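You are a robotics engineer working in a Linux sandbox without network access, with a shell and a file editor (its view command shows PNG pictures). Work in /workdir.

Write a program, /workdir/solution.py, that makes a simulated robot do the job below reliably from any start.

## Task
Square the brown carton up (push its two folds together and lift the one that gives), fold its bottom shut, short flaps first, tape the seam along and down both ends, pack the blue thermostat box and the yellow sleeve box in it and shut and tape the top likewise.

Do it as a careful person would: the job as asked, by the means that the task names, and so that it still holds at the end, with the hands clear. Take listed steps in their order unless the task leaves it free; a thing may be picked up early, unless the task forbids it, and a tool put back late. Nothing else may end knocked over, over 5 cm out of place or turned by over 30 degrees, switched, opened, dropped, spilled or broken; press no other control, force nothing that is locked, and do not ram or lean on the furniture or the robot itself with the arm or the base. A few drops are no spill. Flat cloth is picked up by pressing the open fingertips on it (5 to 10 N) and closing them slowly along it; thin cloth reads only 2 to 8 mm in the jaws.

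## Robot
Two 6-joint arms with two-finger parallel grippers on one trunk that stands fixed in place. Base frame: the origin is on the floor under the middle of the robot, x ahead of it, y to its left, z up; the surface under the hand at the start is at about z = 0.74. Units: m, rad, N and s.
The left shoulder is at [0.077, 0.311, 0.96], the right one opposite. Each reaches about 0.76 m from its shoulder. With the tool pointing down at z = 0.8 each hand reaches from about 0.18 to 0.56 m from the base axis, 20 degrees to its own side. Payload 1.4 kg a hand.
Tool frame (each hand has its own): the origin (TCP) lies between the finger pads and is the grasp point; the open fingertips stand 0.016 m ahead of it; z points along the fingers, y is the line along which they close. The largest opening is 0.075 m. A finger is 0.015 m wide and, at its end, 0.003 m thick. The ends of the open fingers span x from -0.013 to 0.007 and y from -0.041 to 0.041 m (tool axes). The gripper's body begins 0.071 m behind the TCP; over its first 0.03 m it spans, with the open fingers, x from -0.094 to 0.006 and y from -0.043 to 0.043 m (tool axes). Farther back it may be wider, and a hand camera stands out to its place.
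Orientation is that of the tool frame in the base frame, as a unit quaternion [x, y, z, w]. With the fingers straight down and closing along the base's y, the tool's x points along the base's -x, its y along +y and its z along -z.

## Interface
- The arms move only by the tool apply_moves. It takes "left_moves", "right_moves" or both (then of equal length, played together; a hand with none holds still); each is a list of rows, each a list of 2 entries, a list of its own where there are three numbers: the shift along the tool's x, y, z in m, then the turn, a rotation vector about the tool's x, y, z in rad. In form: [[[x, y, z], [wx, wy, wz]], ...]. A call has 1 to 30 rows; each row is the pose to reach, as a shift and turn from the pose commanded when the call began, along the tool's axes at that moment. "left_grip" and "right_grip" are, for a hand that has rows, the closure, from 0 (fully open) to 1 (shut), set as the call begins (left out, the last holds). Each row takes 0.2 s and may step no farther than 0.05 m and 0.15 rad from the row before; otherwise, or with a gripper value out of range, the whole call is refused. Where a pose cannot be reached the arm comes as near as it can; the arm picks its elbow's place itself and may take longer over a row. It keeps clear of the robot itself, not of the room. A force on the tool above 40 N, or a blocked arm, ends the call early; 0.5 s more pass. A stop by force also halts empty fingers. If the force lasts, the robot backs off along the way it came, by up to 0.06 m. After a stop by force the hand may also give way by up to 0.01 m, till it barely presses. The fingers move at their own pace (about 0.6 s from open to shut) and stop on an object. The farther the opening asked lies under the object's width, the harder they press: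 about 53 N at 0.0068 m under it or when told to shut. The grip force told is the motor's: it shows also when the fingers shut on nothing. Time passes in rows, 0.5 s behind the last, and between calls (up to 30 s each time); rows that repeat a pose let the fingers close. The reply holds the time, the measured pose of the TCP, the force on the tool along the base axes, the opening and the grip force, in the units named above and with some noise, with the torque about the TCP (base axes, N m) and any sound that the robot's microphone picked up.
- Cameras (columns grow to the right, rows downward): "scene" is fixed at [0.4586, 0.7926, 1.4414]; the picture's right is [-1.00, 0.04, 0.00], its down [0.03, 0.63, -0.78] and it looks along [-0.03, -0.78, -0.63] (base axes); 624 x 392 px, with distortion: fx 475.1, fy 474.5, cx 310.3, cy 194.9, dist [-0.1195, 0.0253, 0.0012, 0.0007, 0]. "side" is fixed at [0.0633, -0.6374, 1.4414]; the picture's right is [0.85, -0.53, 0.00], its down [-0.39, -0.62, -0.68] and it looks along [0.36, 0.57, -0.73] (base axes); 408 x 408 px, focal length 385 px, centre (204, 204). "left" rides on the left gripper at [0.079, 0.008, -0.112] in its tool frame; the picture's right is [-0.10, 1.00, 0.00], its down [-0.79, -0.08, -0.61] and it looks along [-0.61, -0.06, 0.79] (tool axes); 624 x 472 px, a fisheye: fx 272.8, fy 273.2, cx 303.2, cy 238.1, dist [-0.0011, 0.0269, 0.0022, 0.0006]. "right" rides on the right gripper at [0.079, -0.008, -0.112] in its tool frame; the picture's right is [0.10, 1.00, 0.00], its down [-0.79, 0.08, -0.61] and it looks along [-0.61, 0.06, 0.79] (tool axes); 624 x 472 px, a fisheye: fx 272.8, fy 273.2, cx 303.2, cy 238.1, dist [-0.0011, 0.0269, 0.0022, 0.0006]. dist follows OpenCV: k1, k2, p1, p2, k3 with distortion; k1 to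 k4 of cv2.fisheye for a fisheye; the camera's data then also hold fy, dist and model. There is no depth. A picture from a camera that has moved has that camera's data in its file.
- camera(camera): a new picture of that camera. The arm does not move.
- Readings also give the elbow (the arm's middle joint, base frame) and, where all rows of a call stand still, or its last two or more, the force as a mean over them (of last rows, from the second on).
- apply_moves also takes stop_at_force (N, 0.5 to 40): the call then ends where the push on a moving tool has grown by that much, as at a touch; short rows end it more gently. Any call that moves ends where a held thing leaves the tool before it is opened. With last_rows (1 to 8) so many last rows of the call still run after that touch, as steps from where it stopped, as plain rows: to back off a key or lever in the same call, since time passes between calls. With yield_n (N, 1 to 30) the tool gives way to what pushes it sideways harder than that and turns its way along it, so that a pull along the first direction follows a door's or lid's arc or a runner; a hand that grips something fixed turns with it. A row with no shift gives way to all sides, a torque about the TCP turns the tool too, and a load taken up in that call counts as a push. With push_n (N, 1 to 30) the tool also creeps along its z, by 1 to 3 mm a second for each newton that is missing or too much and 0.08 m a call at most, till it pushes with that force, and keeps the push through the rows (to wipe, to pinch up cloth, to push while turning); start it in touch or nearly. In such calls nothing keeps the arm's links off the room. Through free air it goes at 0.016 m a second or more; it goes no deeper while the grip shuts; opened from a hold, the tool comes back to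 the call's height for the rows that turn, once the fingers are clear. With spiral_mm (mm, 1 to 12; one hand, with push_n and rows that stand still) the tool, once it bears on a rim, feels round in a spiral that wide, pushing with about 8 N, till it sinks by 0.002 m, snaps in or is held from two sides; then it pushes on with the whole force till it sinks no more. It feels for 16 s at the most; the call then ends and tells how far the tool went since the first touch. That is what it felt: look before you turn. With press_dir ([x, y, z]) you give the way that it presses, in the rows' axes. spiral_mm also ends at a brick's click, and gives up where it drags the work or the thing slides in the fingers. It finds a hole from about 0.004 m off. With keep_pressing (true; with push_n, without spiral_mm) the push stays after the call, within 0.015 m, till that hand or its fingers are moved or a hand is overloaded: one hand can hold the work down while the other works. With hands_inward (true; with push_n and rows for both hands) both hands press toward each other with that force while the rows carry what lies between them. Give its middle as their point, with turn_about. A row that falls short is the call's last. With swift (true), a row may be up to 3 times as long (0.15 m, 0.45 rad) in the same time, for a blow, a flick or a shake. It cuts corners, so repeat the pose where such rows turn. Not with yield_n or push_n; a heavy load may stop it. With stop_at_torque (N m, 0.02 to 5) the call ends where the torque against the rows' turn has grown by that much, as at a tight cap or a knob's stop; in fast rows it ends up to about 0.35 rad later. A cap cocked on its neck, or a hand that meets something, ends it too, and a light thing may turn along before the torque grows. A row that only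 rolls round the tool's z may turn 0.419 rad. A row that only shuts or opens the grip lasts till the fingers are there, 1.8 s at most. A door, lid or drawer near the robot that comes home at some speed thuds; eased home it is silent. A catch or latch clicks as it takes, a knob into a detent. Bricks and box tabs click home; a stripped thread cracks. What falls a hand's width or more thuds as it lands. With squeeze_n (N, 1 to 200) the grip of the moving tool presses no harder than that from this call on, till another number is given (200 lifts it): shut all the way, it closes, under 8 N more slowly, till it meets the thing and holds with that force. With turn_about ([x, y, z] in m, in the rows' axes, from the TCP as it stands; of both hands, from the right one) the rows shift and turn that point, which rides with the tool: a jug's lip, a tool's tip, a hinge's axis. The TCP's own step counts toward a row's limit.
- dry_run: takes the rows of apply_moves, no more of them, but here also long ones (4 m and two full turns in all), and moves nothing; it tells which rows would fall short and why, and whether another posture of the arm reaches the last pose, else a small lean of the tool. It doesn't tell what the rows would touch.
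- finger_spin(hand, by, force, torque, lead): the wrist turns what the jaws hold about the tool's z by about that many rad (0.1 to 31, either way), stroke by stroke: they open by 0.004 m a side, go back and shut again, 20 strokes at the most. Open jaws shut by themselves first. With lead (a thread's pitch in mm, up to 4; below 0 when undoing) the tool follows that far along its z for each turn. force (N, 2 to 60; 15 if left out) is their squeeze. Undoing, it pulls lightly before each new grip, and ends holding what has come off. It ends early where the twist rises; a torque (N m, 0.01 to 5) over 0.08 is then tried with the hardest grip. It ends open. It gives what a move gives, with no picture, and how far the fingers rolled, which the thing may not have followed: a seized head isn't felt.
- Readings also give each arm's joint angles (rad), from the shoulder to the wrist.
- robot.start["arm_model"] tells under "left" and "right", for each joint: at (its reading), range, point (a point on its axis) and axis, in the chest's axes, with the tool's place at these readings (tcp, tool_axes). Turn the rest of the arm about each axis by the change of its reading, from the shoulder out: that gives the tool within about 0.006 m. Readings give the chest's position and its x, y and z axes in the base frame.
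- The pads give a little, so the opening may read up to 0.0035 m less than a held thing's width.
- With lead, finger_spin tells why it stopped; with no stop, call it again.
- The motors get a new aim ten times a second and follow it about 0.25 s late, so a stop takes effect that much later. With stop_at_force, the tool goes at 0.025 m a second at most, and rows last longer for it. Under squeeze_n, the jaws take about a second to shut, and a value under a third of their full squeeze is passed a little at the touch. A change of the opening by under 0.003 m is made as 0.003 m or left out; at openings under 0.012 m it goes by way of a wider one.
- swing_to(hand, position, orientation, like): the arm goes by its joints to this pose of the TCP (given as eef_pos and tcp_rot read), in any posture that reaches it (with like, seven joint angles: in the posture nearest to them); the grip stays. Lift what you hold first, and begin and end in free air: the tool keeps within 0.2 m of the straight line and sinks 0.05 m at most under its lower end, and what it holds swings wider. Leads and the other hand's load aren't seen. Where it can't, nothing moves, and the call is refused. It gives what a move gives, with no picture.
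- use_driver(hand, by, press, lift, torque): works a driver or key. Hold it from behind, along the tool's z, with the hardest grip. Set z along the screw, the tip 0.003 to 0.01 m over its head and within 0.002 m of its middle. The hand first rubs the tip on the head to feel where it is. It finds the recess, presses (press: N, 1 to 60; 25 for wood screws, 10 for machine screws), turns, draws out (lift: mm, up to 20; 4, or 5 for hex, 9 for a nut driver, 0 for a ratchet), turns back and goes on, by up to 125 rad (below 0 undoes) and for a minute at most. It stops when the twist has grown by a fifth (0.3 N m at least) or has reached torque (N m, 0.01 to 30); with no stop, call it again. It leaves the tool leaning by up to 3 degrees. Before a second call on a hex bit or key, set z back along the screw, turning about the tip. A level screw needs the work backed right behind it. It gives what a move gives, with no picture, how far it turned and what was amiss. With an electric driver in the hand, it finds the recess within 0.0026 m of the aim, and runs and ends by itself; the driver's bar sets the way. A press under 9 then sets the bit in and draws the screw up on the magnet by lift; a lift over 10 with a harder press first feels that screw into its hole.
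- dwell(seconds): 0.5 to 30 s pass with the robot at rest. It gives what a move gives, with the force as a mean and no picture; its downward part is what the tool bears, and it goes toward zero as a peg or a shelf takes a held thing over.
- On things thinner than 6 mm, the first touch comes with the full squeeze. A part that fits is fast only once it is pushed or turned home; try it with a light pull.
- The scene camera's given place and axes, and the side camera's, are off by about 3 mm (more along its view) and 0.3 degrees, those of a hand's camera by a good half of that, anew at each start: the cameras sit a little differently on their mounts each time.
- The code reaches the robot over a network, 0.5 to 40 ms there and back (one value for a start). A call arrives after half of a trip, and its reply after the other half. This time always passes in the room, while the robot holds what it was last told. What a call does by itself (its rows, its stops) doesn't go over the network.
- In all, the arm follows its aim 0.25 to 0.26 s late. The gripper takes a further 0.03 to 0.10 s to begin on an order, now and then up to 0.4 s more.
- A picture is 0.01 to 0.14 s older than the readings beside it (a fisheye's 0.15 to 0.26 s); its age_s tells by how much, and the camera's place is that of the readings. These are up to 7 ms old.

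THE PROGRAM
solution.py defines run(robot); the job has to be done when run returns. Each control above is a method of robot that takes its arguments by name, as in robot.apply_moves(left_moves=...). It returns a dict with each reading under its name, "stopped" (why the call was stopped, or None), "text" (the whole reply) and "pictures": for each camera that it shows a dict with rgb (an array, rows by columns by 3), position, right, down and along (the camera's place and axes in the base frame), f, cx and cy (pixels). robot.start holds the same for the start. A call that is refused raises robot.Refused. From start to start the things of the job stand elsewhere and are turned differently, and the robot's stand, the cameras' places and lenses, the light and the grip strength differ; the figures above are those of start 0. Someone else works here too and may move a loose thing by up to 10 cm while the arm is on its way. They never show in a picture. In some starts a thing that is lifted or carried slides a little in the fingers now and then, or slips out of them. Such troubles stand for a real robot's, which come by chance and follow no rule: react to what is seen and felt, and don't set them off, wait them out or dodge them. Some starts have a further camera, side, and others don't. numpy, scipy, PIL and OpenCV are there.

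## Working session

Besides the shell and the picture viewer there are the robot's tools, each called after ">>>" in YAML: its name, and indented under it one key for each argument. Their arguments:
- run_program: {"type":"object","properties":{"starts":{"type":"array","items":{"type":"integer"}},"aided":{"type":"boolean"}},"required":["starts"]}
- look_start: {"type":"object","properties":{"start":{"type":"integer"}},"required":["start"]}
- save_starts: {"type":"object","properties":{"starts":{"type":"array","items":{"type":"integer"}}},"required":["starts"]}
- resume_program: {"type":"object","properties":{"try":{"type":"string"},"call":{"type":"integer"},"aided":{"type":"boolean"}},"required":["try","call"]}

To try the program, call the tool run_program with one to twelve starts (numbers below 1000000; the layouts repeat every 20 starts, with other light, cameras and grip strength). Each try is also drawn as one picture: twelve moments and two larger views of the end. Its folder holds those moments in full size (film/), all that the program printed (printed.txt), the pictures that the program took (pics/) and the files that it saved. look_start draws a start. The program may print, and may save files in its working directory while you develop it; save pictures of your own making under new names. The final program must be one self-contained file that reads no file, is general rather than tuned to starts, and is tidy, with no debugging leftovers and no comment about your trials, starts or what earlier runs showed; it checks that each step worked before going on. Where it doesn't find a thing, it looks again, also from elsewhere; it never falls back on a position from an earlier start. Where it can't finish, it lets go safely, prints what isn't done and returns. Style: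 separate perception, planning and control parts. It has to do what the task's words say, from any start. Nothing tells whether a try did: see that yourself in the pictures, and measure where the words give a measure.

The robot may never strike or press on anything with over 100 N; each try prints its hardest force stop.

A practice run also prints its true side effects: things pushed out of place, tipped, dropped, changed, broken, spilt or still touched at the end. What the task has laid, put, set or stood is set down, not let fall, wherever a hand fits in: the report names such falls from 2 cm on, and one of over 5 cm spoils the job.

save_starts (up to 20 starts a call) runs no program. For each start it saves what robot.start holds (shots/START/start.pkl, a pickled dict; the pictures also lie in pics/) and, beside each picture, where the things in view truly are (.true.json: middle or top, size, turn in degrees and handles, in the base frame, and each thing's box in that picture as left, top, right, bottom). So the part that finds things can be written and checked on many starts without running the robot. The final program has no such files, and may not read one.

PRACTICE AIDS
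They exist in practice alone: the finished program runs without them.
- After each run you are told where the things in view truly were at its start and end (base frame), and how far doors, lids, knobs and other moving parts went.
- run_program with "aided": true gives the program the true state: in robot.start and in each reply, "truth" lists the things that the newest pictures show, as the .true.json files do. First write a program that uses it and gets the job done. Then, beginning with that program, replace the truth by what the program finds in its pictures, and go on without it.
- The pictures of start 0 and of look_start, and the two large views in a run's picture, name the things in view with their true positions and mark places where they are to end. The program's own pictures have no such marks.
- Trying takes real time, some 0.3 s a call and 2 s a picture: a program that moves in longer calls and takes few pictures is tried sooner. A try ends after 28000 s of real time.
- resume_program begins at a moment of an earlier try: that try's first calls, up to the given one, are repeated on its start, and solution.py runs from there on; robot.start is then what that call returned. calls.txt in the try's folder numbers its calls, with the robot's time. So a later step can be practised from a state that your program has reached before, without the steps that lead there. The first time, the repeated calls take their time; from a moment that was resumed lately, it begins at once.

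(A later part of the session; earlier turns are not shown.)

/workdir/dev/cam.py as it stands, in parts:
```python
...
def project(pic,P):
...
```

>>> run_program:
  starts: [1,10,11,13,18,21]
  aided: true

```text
start 1: the program ran to its end; ended at 192 s after 83 calls; force stops 0; side effects: none; picture: runs/043_start1/film.png
truly, at the start (base frame, m): brown carton middle [0.388, -0.181, 0.742], turned -112.0 degrees; blue thermostat box middle [0.28, 0.009, 0.76], turned 9.0 degrees; brown carton inside top [0.347, -0.165, 0.818], turned -112.0 degrees; yellow sleeve box middle [0.542, 0.053, 0.76], turned -23.0 degrees; brown carton front bottom flap middle [0.306, -0.148, 0.742], turned to 0.0 degrees (shut 90.0, open 0.0); brown carton back bottom flap middle [0.25, -0.288, 0.751], turned to 0.0 degrees (shut 90.0, open 0.0); brown carton left bottom flap middle [0.32, -0.122, 0.748], turned to 0.0 degrees (shut 90.0, open 0.0); brown carton back wall middle [0.333, -0.32, 0.751], turned to 178.0 degrees (shut 90.0, open 0.0); brown carton left wall middle [0.399, -0.153, 0.748], turned to 2.0 degrees (shut 90.0, open 0.0); brown carton right bottom flap middle [0.243, -0.317, 0.744], turned to -0.0 degrees (shut 90.0, open 0.0); brown carton right wall middle [0.322, -0.349, 0.744], turned to 2.0 degrees (shut 90.0, open 0.0); brown carton front top flap middle [0.471, -0.214, 0.742], turned to 0.0 degrees (shut 90.0, open 0.0); brown carton left top flap middle [0.478, -0.184, 0.748], turned to 0.0 degrees (shut 90.0, open 0.0); brown carton back top flap middle [0.415, -0.353, 0.751], turned to 0.0 degrees (shut 90.0, open 0.0); brown carton right top flap middle [0.401, -0.38, 0.744], turned to -0.0 degrees (shut 90.0, open 0.0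); leaflet middle [0.713, -0.307, 0.873], turned -95.0 degrees
truly, at the end (base frame, m): brown carton middle [0.388, -0.181, 0.742], turned -112.0 degrees; blue thermostat box middle [0.28, 0.009, 0.76], turned 9.0 degrees; brown carton inside top [0.347, -0.165, 0.818], turned -112.0 degrees; yellow sleeve box middle [0.542, 0.053, 0.76], turned -23.0 degrees; brown carton left wall middle [0.399, -0.153, 0.748], turned to 2.0 degrees (shut 90.0, open 0.0); brown carton left top flap middle [0.478, -0.184, 0.748], turned to 0.0 degrees (shut 90.0, open 0.0); brown carton left bottom flap middle [0.32, -0.122, 0.748], turned to 0.0 degrees (shut 90.0, open 0.0); brown carton front top flap middle [0.471, -0.214, 0.742], turned to 0.0 degrees (shut 90.0, open 0.0); brown carton front bottom flap middle [0.306, -0.148, 0.742], turned to 0.0 degrees (shut 90.0, open 0.0); brown carton back wall middle [0.333, -0.32, 0.751], turned to 178.0 degrees (shut 90.0, open 0.0); brown carton back top flap middle [0.415, -0.353, 0.751], turned to 0.0 degrees (shut 90.0, open 0.0); brown carton back bottom flap middle [0.25, -0.288, 0.751], turned to 0.0 degrees (shut 90.0, open 0.0); brown carton right wall middle [0.322, -0.349, 0.744], turned to 2.0 degrees (shut 90.0, open 0.0); brown carton right top flap middle [0.401, -0.38, 0.744], turned to -0.0 degrees (shut 90.0, open 0.0); brown carton right bottom flap middle [0.243, -0.317, 0.744], turned to -0.0 degrees (shut 90.0, open 0.0); leaflet middle [0.713, -0.307, 0.873], turned -95.0 degrees
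truly, parts that move: brown carton front bottom flap turns from 90 (shut) to 0 (open) degrees: 0 at the start, 0 to 0 on the way, 0 at the end; brown carton back bottom flap turns from 90 (shut) to 0 (open) degrees: 0 at the start, 0 to 0 on the way, 0 at the end; brown carton left bottom flap turns from 90 (shut) to 0 (open) degrees: 0 at the start, 0 to 0 on the way, 0 at the end; brown carton back wall turns from 90 (shut) to 0 (open) degrees: 178 at the start, 178 to 178 on the way, 178 at the end; brown carton left wall turns from 90 (shut) to 0 (open) degrees: 2 at the start, 2 to 2 on the way, 2 at the end; brown carton right bottom flap turns from 90 (shut) to 0 (open) degrees: -0 at the start, -0 to -0 on the way, -0 at the end; brown carton right wall turns from 90 (shut) to 0 (open) degrees: 2 at the start, 2 to 2 on the way, 2 at the end; brown carton front top flap turns from 90 (shut) to 0 (open) degrees: 0 at the start, 0 to 0 on the way, 0 at the end
left 106
right 289
stop clock: 148.8
left_eef_pos: [0.2014, 0.5795, 0.9786]
left_tcp_rot: [-0.423, 0.906, -0.002, 0.002]
lef

start 10: the program ran to its end; ended at 173 s after 80 calls; force stops 0; side effects: none; picture: runs/043_start10/film.png
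truly, at the start (base frame, m): brown carton middle [0.343, -0.192, 0.742], turned -74.0 degrees; blue thermostat box middle [0.449, 0.044, 0.76], turned -178.0 degrees; brown carton inside top [0.3, -0.204, 0.818], turned -74.0 degrees; yellow sleeve box middle [0.391, 0.171, 0.76], turned 54.0 degrees; brown carton back wall middle [0.383, -0.337, 0.751], turned to 178.0 degrees (shut 90.0, open 0.0); brown carton back top flap middle [0.469, -0.313, 0.751], turned to 0.0 degrees (shut 90.0, open 0.0); brown carton back bottom flap middle [0.298, -0.36, 0.751], turned to 0.0 degrees (shut 90.0, open 0.0); brown carton left wall middle [0.335, -0.163, 0.748], turned to 2.0 degrees (shut 90.0, open 0.0); brown carton front top flap middle [0.428, -0.168, 0.742], turned to 0.0 degrees (shut 90.0, open 0.0); brown carton right bottom flap middle [0.309, -0.388, 0.744], turned to -0.0 degrees (shut 90.0, open 0.0); brown carton left top flap middle [0.417, -0.14, 0.748], turned to 0.0 degrees (shut 90.0, open 0.0); brown carton front bottom flap middle [0.257, -0.216, 0.742], turned to 0.0 degrees (shut 90.0, open 0.0); brown carton left bottom flap middle [0.253, -0.186, 0.748], turned to 0.0 degrees (shut 90.0, open 0.0); red tape gun middle [0.386, -0.523, 0.769], turned 19.0 degrees; leaflet middle [0.71, -0.196, 0.873], turned -93.0 degrees
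truly, at the end (base frame, m): brown carton middle [0.343, -0.192, 0.742], turned -74.0 degrees; blue thermostat box middle [0.449, 0.044, 0.76], turned -178.0 degrees; brown carton inside top [0.3, -0.204, 0.818], turned -74.0 degrees; yellow sleeve box middle [0.391, 0.171, 0.76], turned 54.0 degrees; brown carton left wall middle [0.335, -0.163, 0.748], turned to 2.0 degrees (shut 90.0, open 0.0); brown carton left bottom flap middle [0.253, -0.186, 0.748], turned to 0.0 degrees (shut 90.0, open 0.0); brown carton left top flap middle [0.417, -0.14, 0.748], turned to 0.0 degrees (shut 90.0, open 0.0); brown carton front bottom flap middle [0.257, -0.216, 0.742], turned to 0.0 degrees (shut 90.0, open 0.0); brown carton front top flap middle [0.428, -0.168, 0.742], turned to 0.0 degrees (shut 90.0, open 0.0); brown carton back wall middle [0.383, -0.337, 0.751], turned to 178.0 degrees (shut 90.0, open 0.0); brown carton back bottom flap middle [0.298, -0.36, 0.751], turned to 0.0 degrees (shut 90.0, open 0.0); brown carton back top flap middle [0.469, -0.313, 0.751], turned to 0.0 degrees (shut 90.0, open 0.0); brown carton right bottom flap middle [0.309, -0.388, 0.744], turned to -0.0 degrees (shut 90.0, open 0.0); leaflet middle [0.71, -0.196, 0.873], turned -93.0 degrees
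truly, parts that move: brown carton back wall turns from 90 (shut) to 0 (open) degrees: 178 at the start, 178 to 178 on the way, 178 at the end; brown carton back top flap turns from 90 (shut) to 0 (open) degrees: 0 at the start, 0 to 0 on the way, 0 at the end; brown carton back bottom flap turns from 90 (shut) to 0 (open) degrees: 0 at the start, 0 to 0 on the way, 0 at the end; brown carton left wall turns from 90 (shut) to 0 (open) degrees: 2 at the start, 2 to 2 on the way, 2 at the end; brown carton front top flap turns from 90 (shut) to 0 (open) degrees: 0 at the start, 0 to 0 on the way, 0 at the end; brown carton right bottom flap turns from 90 (shut) to 0 (open) degrees: -0 at the start, -0 to -0 on the way, -0 at the end; brown carton left top flap turns from 90 (shut) to 0 (open) degrees: 0 at the start, 0 to 0 on the way, 0 at the end; brown carton front bottom flap turns from 90 (shut) to 0 (open) degrees: 0 at the start, 0 to 0 on the way, 0 at the end
left 98
right 265

start 11: the program ran to its end; ended at 179 s after 79 calls; force stops 0; side effects: none; picture: runs/043_start11/film.png
truly, at the start (base frame, m): brown carton middle [0.465, -0.143, 0.742], turned -101.0 degrees; blue thermostat box middle [0.558, 0.046, 0.76], turned -148.0 degrees; brown carton inside top [0.422, -0.134, 0.818], turned -101.0 degrees; yellow sleeve box middle [0.498, 0.218, 0.76], turned 41.0 degrees; brown carton front bottom flap middle [0.378, -0.126, 0.742], turned to 0.0 degrees (shut 90.0, open 0.0); brown carton left bottom flap middle [0.388, -0.097, 0.748], turned to 0.0 degrees (shut 90.0, open 0.0); brown carton back bottom flap middle [0.35, -0.273, 0.751], turned to 0.0 degrees (shut 90.0, open 0.0); brown carton left wall middle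 [0.471, -0.113, 0.748], turned to 2.0 degrees (shut 90.0, open 0.0); brown carton back wall middle [0.437, -0.29, 0.751], turned to 178.0 degrees (shut 90.0, open 0.0); brown carton right wall middle [0.431, -0.32, 0.744], turned to 2.0 degrees (shut 90.0, open 0.0); brown carton front top flap middle [0.553, -0.159, 0.742], turned to 0.0 degrees (shut 90.0, open 0.0); brown carton left top flap middle [0.554, -0.129, 0.748], turned to 0.0 degrees (shut 90.0, open 0.0); brown carton back top flap middle [0.524, -0.307, 0.751], turned to 0.0 degrees (shut 90.0, open 0.0); leaflet middle [0.769, -0.25, 0.873], turned -90.0 degrees
truly, at the end (base frame, m): blue thermostat box middle [0.558, 0.046, 0.76], turned -148.0 degrees; brown carton inside top [0.422, -0.134, 0.818], turned -101.0 degrees; yellow sleeve box middle [0.498, 0.218, 0.76], turned 41.0 degrees; brown carton front bottom flap middle [0.378, -0.126, 0.742], turned to 0.0 degrees (shut 90.0, open 0.0); brown carton left bottom flap middle [0.388, -0.097, 0.748], turned to 0.0 degrees (shut 90.0, open 0.0); brown carton back bottom flap middle [0.35, -0.273, 0.751], turned to 0.0 degrees (shut 90.0, open 0.0); brown carton left wall middle [0.471, -0.113, 0.748], turned to 2.0 degrees (shut 90.0, open 0.0); brown carton back wall middle [0.437, -0.29, 0.751], turned to 178.0 degrees (shut 90.0, open 0.0); brown carton right bottom flap middle [0.348, -0.303, 0.744], turned to -0.0 degrees (shut 90.0, open 0.0); brown carton right wall middle [0.431, -0.32, 0.744], turned to 2.0 degrees (shut 90.0, open 0.0); brown carton front top flap middle [0.553, -0.159, 0.742], turned to 0.0 degrees (shut 90.0, open 0.0); brown carton left top flap middle [0.554, -0.129, 0.748], turned to 0.0 degrees (shut 90.0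, open 0.0); brown carton back top flap middle [0.524, -0.307, 0.751], turned to 0.0 degrees (shut 90.0, open 0.0); leaflet middle [0.769, -0.25, 0.873], turned -90.0 degrees; red tape gun middle [0.434, -0.591, 0.769], turned 10.0 degrees
truly, parts that move: brown carton front bottom flap turns from 90 (shut) to 0 (open) degrees: 0 at the start, 0 to 0 on the way, 0 at the end; brown carton left bottom flap turns from 90 (shut) to 0 (open) degrees: 0 at the start, 0 to 0 on the way, 0 at the end; brown carton back bottom flap turns from 90 (shut) to 0 (open) degrees: 0 at the start, 0 to 0 on the way, 0 at the end; brown carton left wall turns from 90 (shut) to 0 (open) degrees: 2 at the start, 2 to 2 on the way, 2 at the end; brown carton back wall turns from 90 (shut) to 0 (open) degrees: 178 at the start, 178 to 178 on the way, 178 at the end; brown carton right wall turns from 90 (shut) to 0 (open) degrees: 2 at the start, 2 to 2 on the way, 2 at the end; brown carton front top flap turns from 90 (shut) to 0 (open) degrees: 0 at the start, 0 to 0 on the way, 0 at the end; brown carton left top flap turns from 90 (shut) to 0 (open) degrees: 0 at the start, 0 to 0 on the way, 0 at the end
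left 92
right 312

start 13: the program ran to its end; ended at 179 s after 80 calls; force stops 0; side effects: none; picture: runs/043_start13/film.png
truly, at the start (base frame, m): brown carton middle [0.288, -0.223, 0.742], turned -65.0 degrees; blue thermostat box middle [0.458, -0.011, 0.76], turned -38.0 degrees; brown carton inside top [0.248, -0.242, 0.818], turned -65.0 degrees; yellow sleeve box middle [0.304, 0.138, 0.76], turned -156.0 degrees; brown carton back wall middle [0.353, -0.358, 0.751], turned to 178.0 degrees (shut 90.0, open 0.0); brown carton back top flap middle [0.433, -0.32, 0.751], turned to 0.0 degrees (shut 90.0, open 0.0); brown carton left wall middle [0.275, -0.195, 0.748], turned to 2.0 degrees (shut 90.0, open 0.0); brown carton front top flap middle [0.369, -0.184, 0.742], turned to 0.0 degrees (shut 90.0, open 0.0); brown carton left top flap middle [0.352, -0.159, 0.748], turned to 0.0 degrees (shut 90.0, open 0.0); brown carton back bottom flap middle [0.273, -0.396, 0.751], turned to 0.0 degrees (shut 90.0, open 0.0); brown carton front bottom flap middle [0.208, -0.261, 0.742], turned to 0.0 degrees (shut 90.0, open 0.0); brown carton left bottom flap middle [0.199, -0.232, 0.748], turned to 0.0 degrees (shut 90.0, open 0.0); leaflet middle [0.685, -0.221, 0.873], turned -91.0 degrees; red tape gun middle [0.463, -0.631, 0.769], turned 15.0 degrees
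truly, at the end (base frame, m): brown carton middle [0.288, -0.223, 0.742], turned -65.0 degrees; blue thermostat box middle [0.458, -0.011, 0.76], turned -38.0 degrees; brown carton inside top [0.248, -0.242, 0.818], turned -65.0 degrees; yellow sleeve box middle [0.304, 0.138, 0.76], turned -156.0 degrees; brown carton back wall middle [0.353, -0.358, 0.751], turned to 178.0 degrees (shut 90.0, open 0.0); brown carton back top flap middle [0.433, -0.32, 0.751], turned to 0.0 degrees (shut 90.0, open 0.0); brown carton back bottom flap middle [0.273, -0.396, 0.751], turned to 0.0 degrees (shut 90.0, open 0.0); red tape gun middle [0.463, -0.631, 0.769], turned 15.0 degrees; brown carton front top flap middle [0.369, -0.184, 0.742], turned to 0.0 degrees (shut 90.0, open 0.0); brown carton front bottom flap middle [0.208, -0.261, 0.742], turned to 0.0 degrees (shut 90.0, open 0.0); brown carton left wall middle [0.275, -0.195, 0.748], turned to 2.0 degrees (shut 90.0, open 0.0); brown carton left top flap middle [0.352, -0.159, 0.748], turned to 0.0 degrees (shut 90.0, open 0.0); brown carton left bottom flap middle [0.199, -0.232, 0.748], turned to 0.0 degrees (shut 90.0, open 0.0); leaflet middle [0.685, -0.221, 0.873], turned -91.0 degrees
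truly, parts that move: brown carton back wall turns from 90 (shut) to 0 (open) degrees: 178 at the start, 178 to 178 on the way, 178 at the end; brown carton back top flap turns from 90 (shut) to 0 (open) degrees: 0 at the start, 0 to 0 on the way, 0 at the end; brown carton left wall turns from 90 (shut) to 0 (open) degrees: 2 at the start, 2 to 2 on the way, 2 at the end; brown carton front top flap turns from 90 (shut) to 0 (open) degrees: 0 at the start, 0 to 0 on the way, 0 at the end; brown carton left top flap turns from 90 (shut) to 0 (open) degrees: 0 at the start, 0 to 0 on the way, 0 at the end; brown carton back bottom flap turns from 90 (shut) to 0 (open) degrees: 0 at the start, 0 to 0 on the way, 0 at the end; brown carton front bottom flap turns from 90 (shut) to 0 (open) degrees: 0 at the start, 0 to 0 on the way, 0 at the end; brown carton left bottom flap turns from 90 (shut) to 0 (open) degrees: 0 at the start, 0 to 0 on the way, 0 at the end
left 85
right 256

start 18: the program ran to its end; ended at 181 s after 82 calls; force stops 0; side effects: none; picture: runs/043_start18/film.png
truly, at the start (base frame, m): brown carton middle [0.295, -0.155, 0.742], turned -90.0 degrees; blue thermostat box middle [0.447, 0.05, 0.76], turned -2.0 degrees; brown carton inside top [0.25, -0.155, 0.818], turned -90.0 degrees; yellow sleeve box middle [0.309, 0.179, 0.76], turned -102.0 degrees; brown carton back top flap middle [0.384, -0.305, 0.751], turned to 0.0 degrees (shut 90.0, open 0.0); brown carton back wall middle [0.295, -0.305, 0.751], turned to 178.0 degrees (shut 90.0, open 0.0); brown carton right top flap middle [0.38, -0.335, 0.744], turned to -0.0 degrees (shut 90.0, open 0.0); brown carton right wall middle [0.295, -0.335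, 0.744], turned to 2.0 degrees (shut 90.0, open 0.0); brown carton front top flap middle [0.384, -0.155, 0.742], turned to 0.0 degrees (shut 90.0, open 0.0); brown carton left top flap middle [0.38, -0.125, 0.748], turned to 0.0 degrees (shut 90.0, open 0.0); brown carton back bottom flap middle [0.206, -0.305, 0.751], turned to 0.0 degrees (shut 90.0, open 0.0); brown carton left wall middle [0.295, -0.125, 0.748], turned to 2.0 degrees (shut 90.0, open 0.0); brown carton right bottom flap middle [0.21, -0.335, 0.744], turned to -0.0 degrees (shut 90.0, open 0.0); brown carton front bottom flap middle [0.206, -0.155, 0.742], turned to 0.0 degrees (shut 90.0, open 0.0); brown carton left bottom flap middle [0.21, -0.125, 0.748], turned to 0.0 degrees (shut 90.0, open 0.0); leaflet middle [0.669, -0.25, 0.873], turned -90.0 degrees
truly, at the end (base frame, m): brown carton middle [0.295, -0.155, 0.742], turned -90.0 degrees; blue thermostat box middle [0.447, 0.05, 0.76], turned -2.0 degrees; brown carton inside top [0.25, -0.155, 0.818], turned -90.0 degrees; yellow sleeve box middle [0.309, 0.179, 0.76], turned -102.0 degrees; brown carton left wall middle [0.295, -0.125, 0.748], turned to 2.0 degrees (shut 90.0, open 0.0); brown carton left bottom flap middle [0.21, -0.125, 0.748], turned to 0.0 degrees (shut 90.0, open 0.0); brown carton left top flap middle [0.38, -0.125, 0.748], turned to 0.0 degrees (shut 90.0, open 0.0); brown carton front bottom flap middle [0.206, -0.155, 0.742], turned to 0.0 degrees (shut 90.0, open 0.0); brown carton front top flap middle [0.384, -0.155, 0.742], turned to 0.0 degrees (shut 90.0, open 0.0); brown carton back wall middle [0.295, -0.305, 0.751], turned to 178.0 degrees (shut 90.0, open 0.0); brown carton back bottom flap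 middle [0.206, -0.305, 0.751], turned to 0.0 degrees (shut 90.0, open 0.0); brown carton back top flap middle [0.384, -0.305, 0.751], turned to 0.0 degrees (shut 90.0, open 0.0); brown carton right wall middle [0.295, -0.335, 0.744], turned to 2.0 degrees (shut 90.0, open 0.0); brown carton right bottom flap middle [0.21, -0.335, 0.744], turned to -0.0 degrees (shut 90.0, open 0.0); brown carton right top flap middle [0.38, -0.335, 0.744], turned to -0.0 degrees (shut 90.0, open 0.0); leaflet middle [0.669, -0.25, 0.873], turned -90.0 degrees
truly, parts that move: brown carton back top flap turns from 90 (shut) to 0 (open) degrees: 0 at the start, 0 to 0 on the way, 0 at the end; brown carton back wall turns from 90 (shut) to 0 (open) degrees: 178 at the start, 178 to 178 on the way, 178 at the end; brown carton right top flap turns from 90 (shut) to 0 (open) degrees: -0 at the start, -0 to -0 on the way, -0 at the end; brown carton right wall turns from 90 (shut) to 0 (open) degrees: 2 at the start, 2 to 2 on the way, 2 at the end; brown carton front top flap turns from 90 (shut) to 0 (open) degrees: 0 at the start, 0 to 0 on the way, 0 at the end; brown carton left top flap turns from 90 (shut) to 0 (open) degrees: 0 at the start, 0 to 0 on the way, 0 at the end; brown carton back bottom flap turns from 90 (shut) to 0 (open) degrees: 0 at the start, 0 to 0 on the way, 0 at the end; brown carton left wall turns from 90 (shut) to 0 (open) degrees: 2 at the start, 2 to 2 on the way, 2 at the end
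left 112
right 227

start 21: the program ran to its end; ended at 189 s after 83 calls; force stops 0; side effects: none; picture: runs/043_start21/film.png
truly, at the start (base frame, m): brown carton middle [0.388, -0.181, 0.742], turned -112.0 degrees; blue thermostat box middle [0.28, 0.009, 0.76], turned 9.0 degrees; brown carton inside top [0.347, -0.165, 0.818], turned -112.0 degrees; yellow sleeve box middle [0.542, 0.053, 0.76], turned -23.0 degrees; brown carton right wall middle [0.322, -0.349, 0.744], turned to 2.0 degrees (shut 90.0, open 0.0); brown carton right bottom flap middle [0.243, -0.317, 0.744], turned to -0.0 degrees (shut 90.0, open 0.0); brown carton back wall middle [0.333, -0.32, 0.751], turned to 178.0 degrees (shut 90.0, open 0.0); brown carton back bottom flap middle [0.25, -0.288, 0.751], turned to 0.0 degrees (shut 90.0, open 0.0); red tape gun middle [0.436, -0.62, 0.769], turned -1.0 degrees; brown carton back top flap middle [0.415, -0.353, 0.751], turned to 0.0 degrees (shut 90.0, open 0.0)
truly, at the end (base frame, m): brown carton middle [0.388, -0.181, 0.742], turned -112.0 degrees; blue thermostat box middle [0.28, 0.009, 0.76], turned 9.0 degrees; brown carton inside top [0.347, -0.165, 0.818], turned -112.0 degrees; yellow sleeve box middle [0.542, 0.053, 0.76], turned -23.0 degrees; brown carton left wall middle [0.399, -0.153, 0.748], turned to 2.0 degrees (shut 90.0, open 0.0); brown carton left top flap middle [0.478, -0.184, 0.748], turned to 0.0 degrees (shut 90.0, open 0.0); brown carton left bottom flap middle [0.32, -0.122, 0.748], turned to 0.0 degrees (shut 90.0, open 0.0); brown carton front top flap middle [0.471, -0.214, 0.742], turned to 0.0 degrees (shut 90.0, open 0.0); brown carton front bottom flap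 middle [0.306, -0.148, 0.742], turned to 0.0 degrees (shut 90.0, open 0.0); brown carton back wall middle [0.333, -0.32, 0.751], turned to 178.0 degrees (shut 90.0, open 0.0); brown carton back top flap middle [0.415, -0.353, 0.751], turned to 0.0 degrees (shut 90.0, open 0.0); brown carton back bottom flap middle [0.25, -0.288, 0.751], turned to 0.0 degrees (shut 90.0, open 0.0); leaflet middle [0.713, -0.307, 0.873], turned -95.0 degrees
truly, parts that move: brown carton right wall turns from 90 (shut) to 0 (open) degrees: 2 at the start, 2 to 2 on the way, 2 at the end; brown carton right bottom flap turns from 90 (shut) to 0 (open) degrees: -0 at the start, -0 to -0 on the way, -0 at the end; brown carton back wall turns from 90 (shut) to 0 (open) degrees: 178 at the start, 178 to 178 on the way, 178 at the end; brown carton back bottom flap turns from 90 (shut) to 0 (open) degrees: 0 at the start, 0 to 0 on the way, 0 at the end; brown carton back top flap turns from 90 (shut) to 0 (open) degrees: 0 at the start, 0 to 0 on the way, 0 at the end; brown carton left wall turns from 90 (shut) to 0 (open) degrees: 2 at the start, 2 to 2 on the way, 2 at the end; brown carton left bottom flap turns from 90 (shut) to 0 (open) degrees: 0 at the start, 0 to 0 on the way, 0 at the end; brown carton front bottom flap turns from 90 (shut) to 0 (open) degrees: 0 at the start, 0 to 0 on the way, 0 at the end
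left 107
right 291
stop clock: 145.9
left_eef_pos: [0.2025, 0.5798, 0.9789]
left_tcp_rot: [-0.423, 0.906, -0.003, 0.002]
lef
```

```bash
cd /workdir/dev
python3 - <<'E'
import pickle,cv2,numpy as np
rows=[]
for s in (1,10,11,13,18,21):
    V=pickle.load(open(f'/workdir/runs/043_start{s}/cal.pkl','rb'))['views']
    rows.append(np.hstack([cv2.resize(V[i]['pic']['rgb'][:,:,::-1],None,fx=.5,fy=.5,interpolation=cv2.INTER_AREA) for i in (2,9,20,26,33)]))
cv2.imwrite('/workdir/v/a.png',np.vstack(rows))
E
```

```text
(no output)
```

View /workdir/v/a.png

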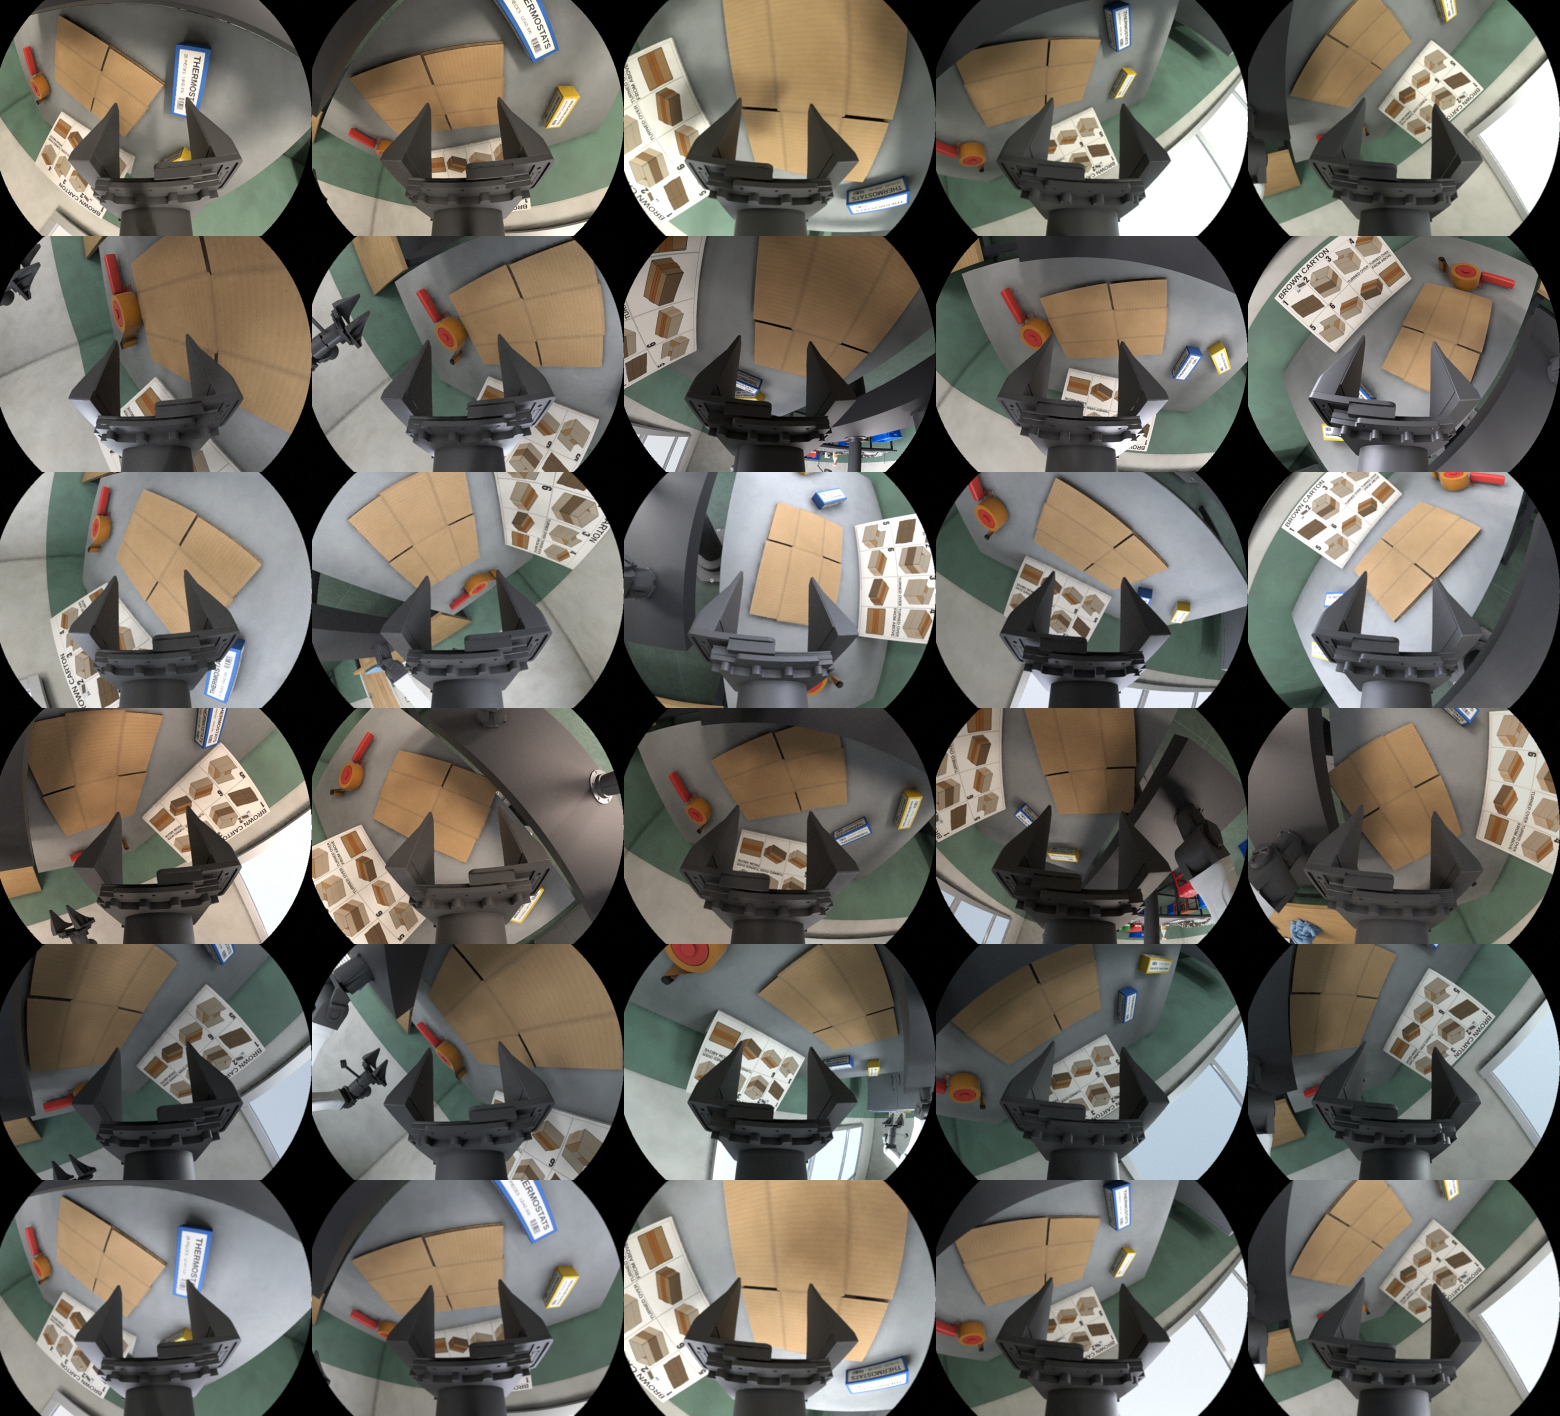

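```bash
cd /workdir/dev; cat > /tmp/o.py <<'E'
exec(open('kin.py').read()); exec(open('cam.py').read())
import pickle,glob,json
def feat(px):
    l=np.log(px.astype(float)+4); return np.c_[l[:,0]-l[:,2], l[:,1]-(l[:,0]+l[:,2])/2, px.max(1)]
for s in range(0,20):
    r=pickle.load(open(f'/workdir/shots/{s}/start.pkl','rb')); T={t['name']:t for f in glob.glob(f'/workdir/shots/{s}/pics/*.true.json') for t in json.load(open(f))['things']}
    o=[]
    for c in ('scene','right'):
        pic=r['pictures'][c]; im=pic['rgb']; f=feat(im.reshape(-1,3)); 
        g=f[(np.abs(f[:,0])<.35)&(np.abs(f[:,1])<.08)&(f[:,2]>40)&(f[:,2]<240)]; w=np.median(g,0)
        t=T.get('brown carton back wall') or T.get('brown carton'); P=np.array(t['centre'])+np.random.uniform(-.05,.05,(200,3))*[1,1,0]
        uv=project(pic,P).round().astype(int); uv=uv[(uv[:,0]>0)&(uv[:,0]<im.shape[1])&(uv[:,1]>0)&(uv[:,1]<im.shape[0])]
        k=feat(im[uv[:,1],uv[:,0]]); k=k[k[:,0]-w[0]>.3]
        o+=[np.round(w,2),np.round(np.median(k,0)-[w[0],w[1],0],2) if len(k) else None]
    print(s,*o)
V=[v for s in (1,10,11,13,18,21) for v in pickle.load(open(f'/workdir/runs/043_start{s}/cal.pkl','rb'))['views']]
out=[]
for h in ('left','right'):
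    A=np.array([v['pic']['rgb'].max(2)/np.percentile(v['pic']['rgb'].max(2),70) for v in V if v['hand']==h]); out.append(np.clip(np.percentile(A,60,axis=0)*255,0,255).astype(np.uint8))
im=cv2.cvtColor(np.hstack(out),cv2.COLOR_GRAY2BGR)
for x in range(0,624,50):
    for o in (0,624): cv2.line(im,(x+o,0),(x+o,472),(0,120,0),1)
for y in range(0,472,50): cv2.line(im,(0,y),(1248,y),(0,120,0),1)
cv2.imwrite('/workdir/v/a.png',im)
E
python3 /tmp/o.py
```

```text
0 [  0.06   0.03 114.  ] [  0.52   0.05 171.  ] [  0.04   0.03 129.  ] [  0.48   0.05 208.  ]
1 [ -0.05   0.04 119.  ] [  0.5    0.05 150.  ] [  0.05   0.04 101.  ] [  0.51   0.04 154.  ]
2 [  0.06  -0.   105.  ] [  0.53   0.05 160.  ] [  0.04   0.02 121.  ] [  0.49   0.05 174.  ]
3 [  0.01   0.   126.  ] [  0.53   0.05 140.  ] [  0.04   0.   116.  ] [  0.49   0.05 177.  ]
4 [ 0.02  0.   87.  ] [  0.52   0.04 127.  ] [  0.05  -0.01 100.  ] [  0.5    0.04 139.  ]
5 [  0.08   0.01 111.  ] [  0.49   0.04 153.5 ] [ 0.09 -0.   87.  ] [  0.51   0.04 126.  ]
6 [  0.11  -0.   122.  ] [  0.5    0.05 174.  ] [  0.04  -0.01 133.  ] [  0.49   0.05 183.  ]
7 [  0.01   0.01 124.  ] [  0.5    0.05 180.  ] [  0.02   0.02 144.  ] [  0.47   0.04 196.  ]
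8 [ -0.01   0.02 111.  ] [  0.55   0.05 139.  ] [  0.14   0.01 122.  ] [  0.51   0.05 152.  ]
9 [  0.1    0.02 101.  ] [  0.55   0.06 126.  ] [  0.07   0.03 116.  ] [  0.5    0.05 164.  ]
10 [-0.02 -0.   98.  ] [  0.58   0.05 103.  ] [  0.03   0.   110.  ] [  0.53   0.04 133.  ]
11 [  0.     0.01 144.  ] [  0.47   0.04 185.  ] [ -0.05  -0.   161.  ] [  0.48   0.04 194.  ]
12 [  0.02   0.   122.  ] [  0.5    0.05 194.  ] [  0.02  -0.01 121.  ] [  0.51   0.05 164.  ]
13 [  0.08  -0.01 104.  ] [  0.55   0.04 146.5 ] [ 0.1   0.01 93.  ] [  0.52   0.05 121.  ]
14 [  0.06   0.   124.  ] [  0.51   0.04 143.  ] [  0.11   0.01 106.  ] [  0.51   0.04 143.  ]
15 [ 0.04  0.03 85.  ] [  0.55   0.05 109.  ] [ 0.01  0.03 90.  ] [  0.53   0.04 119.  ]
16 [ -0.09  -0.02 123.  ] [  0.51   0.04 157.  ] [ -0.07  -0.02 105.  ] [  0.53   0.04 134.  ]
17 [ -0.07   0.01 141.  ] [  0.47   0.04 193.  ] [ -0.02  -0.01 113.  ] [  0.5    0.05 164.  ]
18 [ -0.04   0.02 101.  ] [  0.53   0.04 114.5 ] [ -0.07   0.03 102.  ] [  0.51   0.04 111.  ]
19 [  0.14   0.01 107.  ] [  0.5    0.04 149.  ] [  0.11   0.02 104.  ] [  0.5    0.05 143.  ]
```

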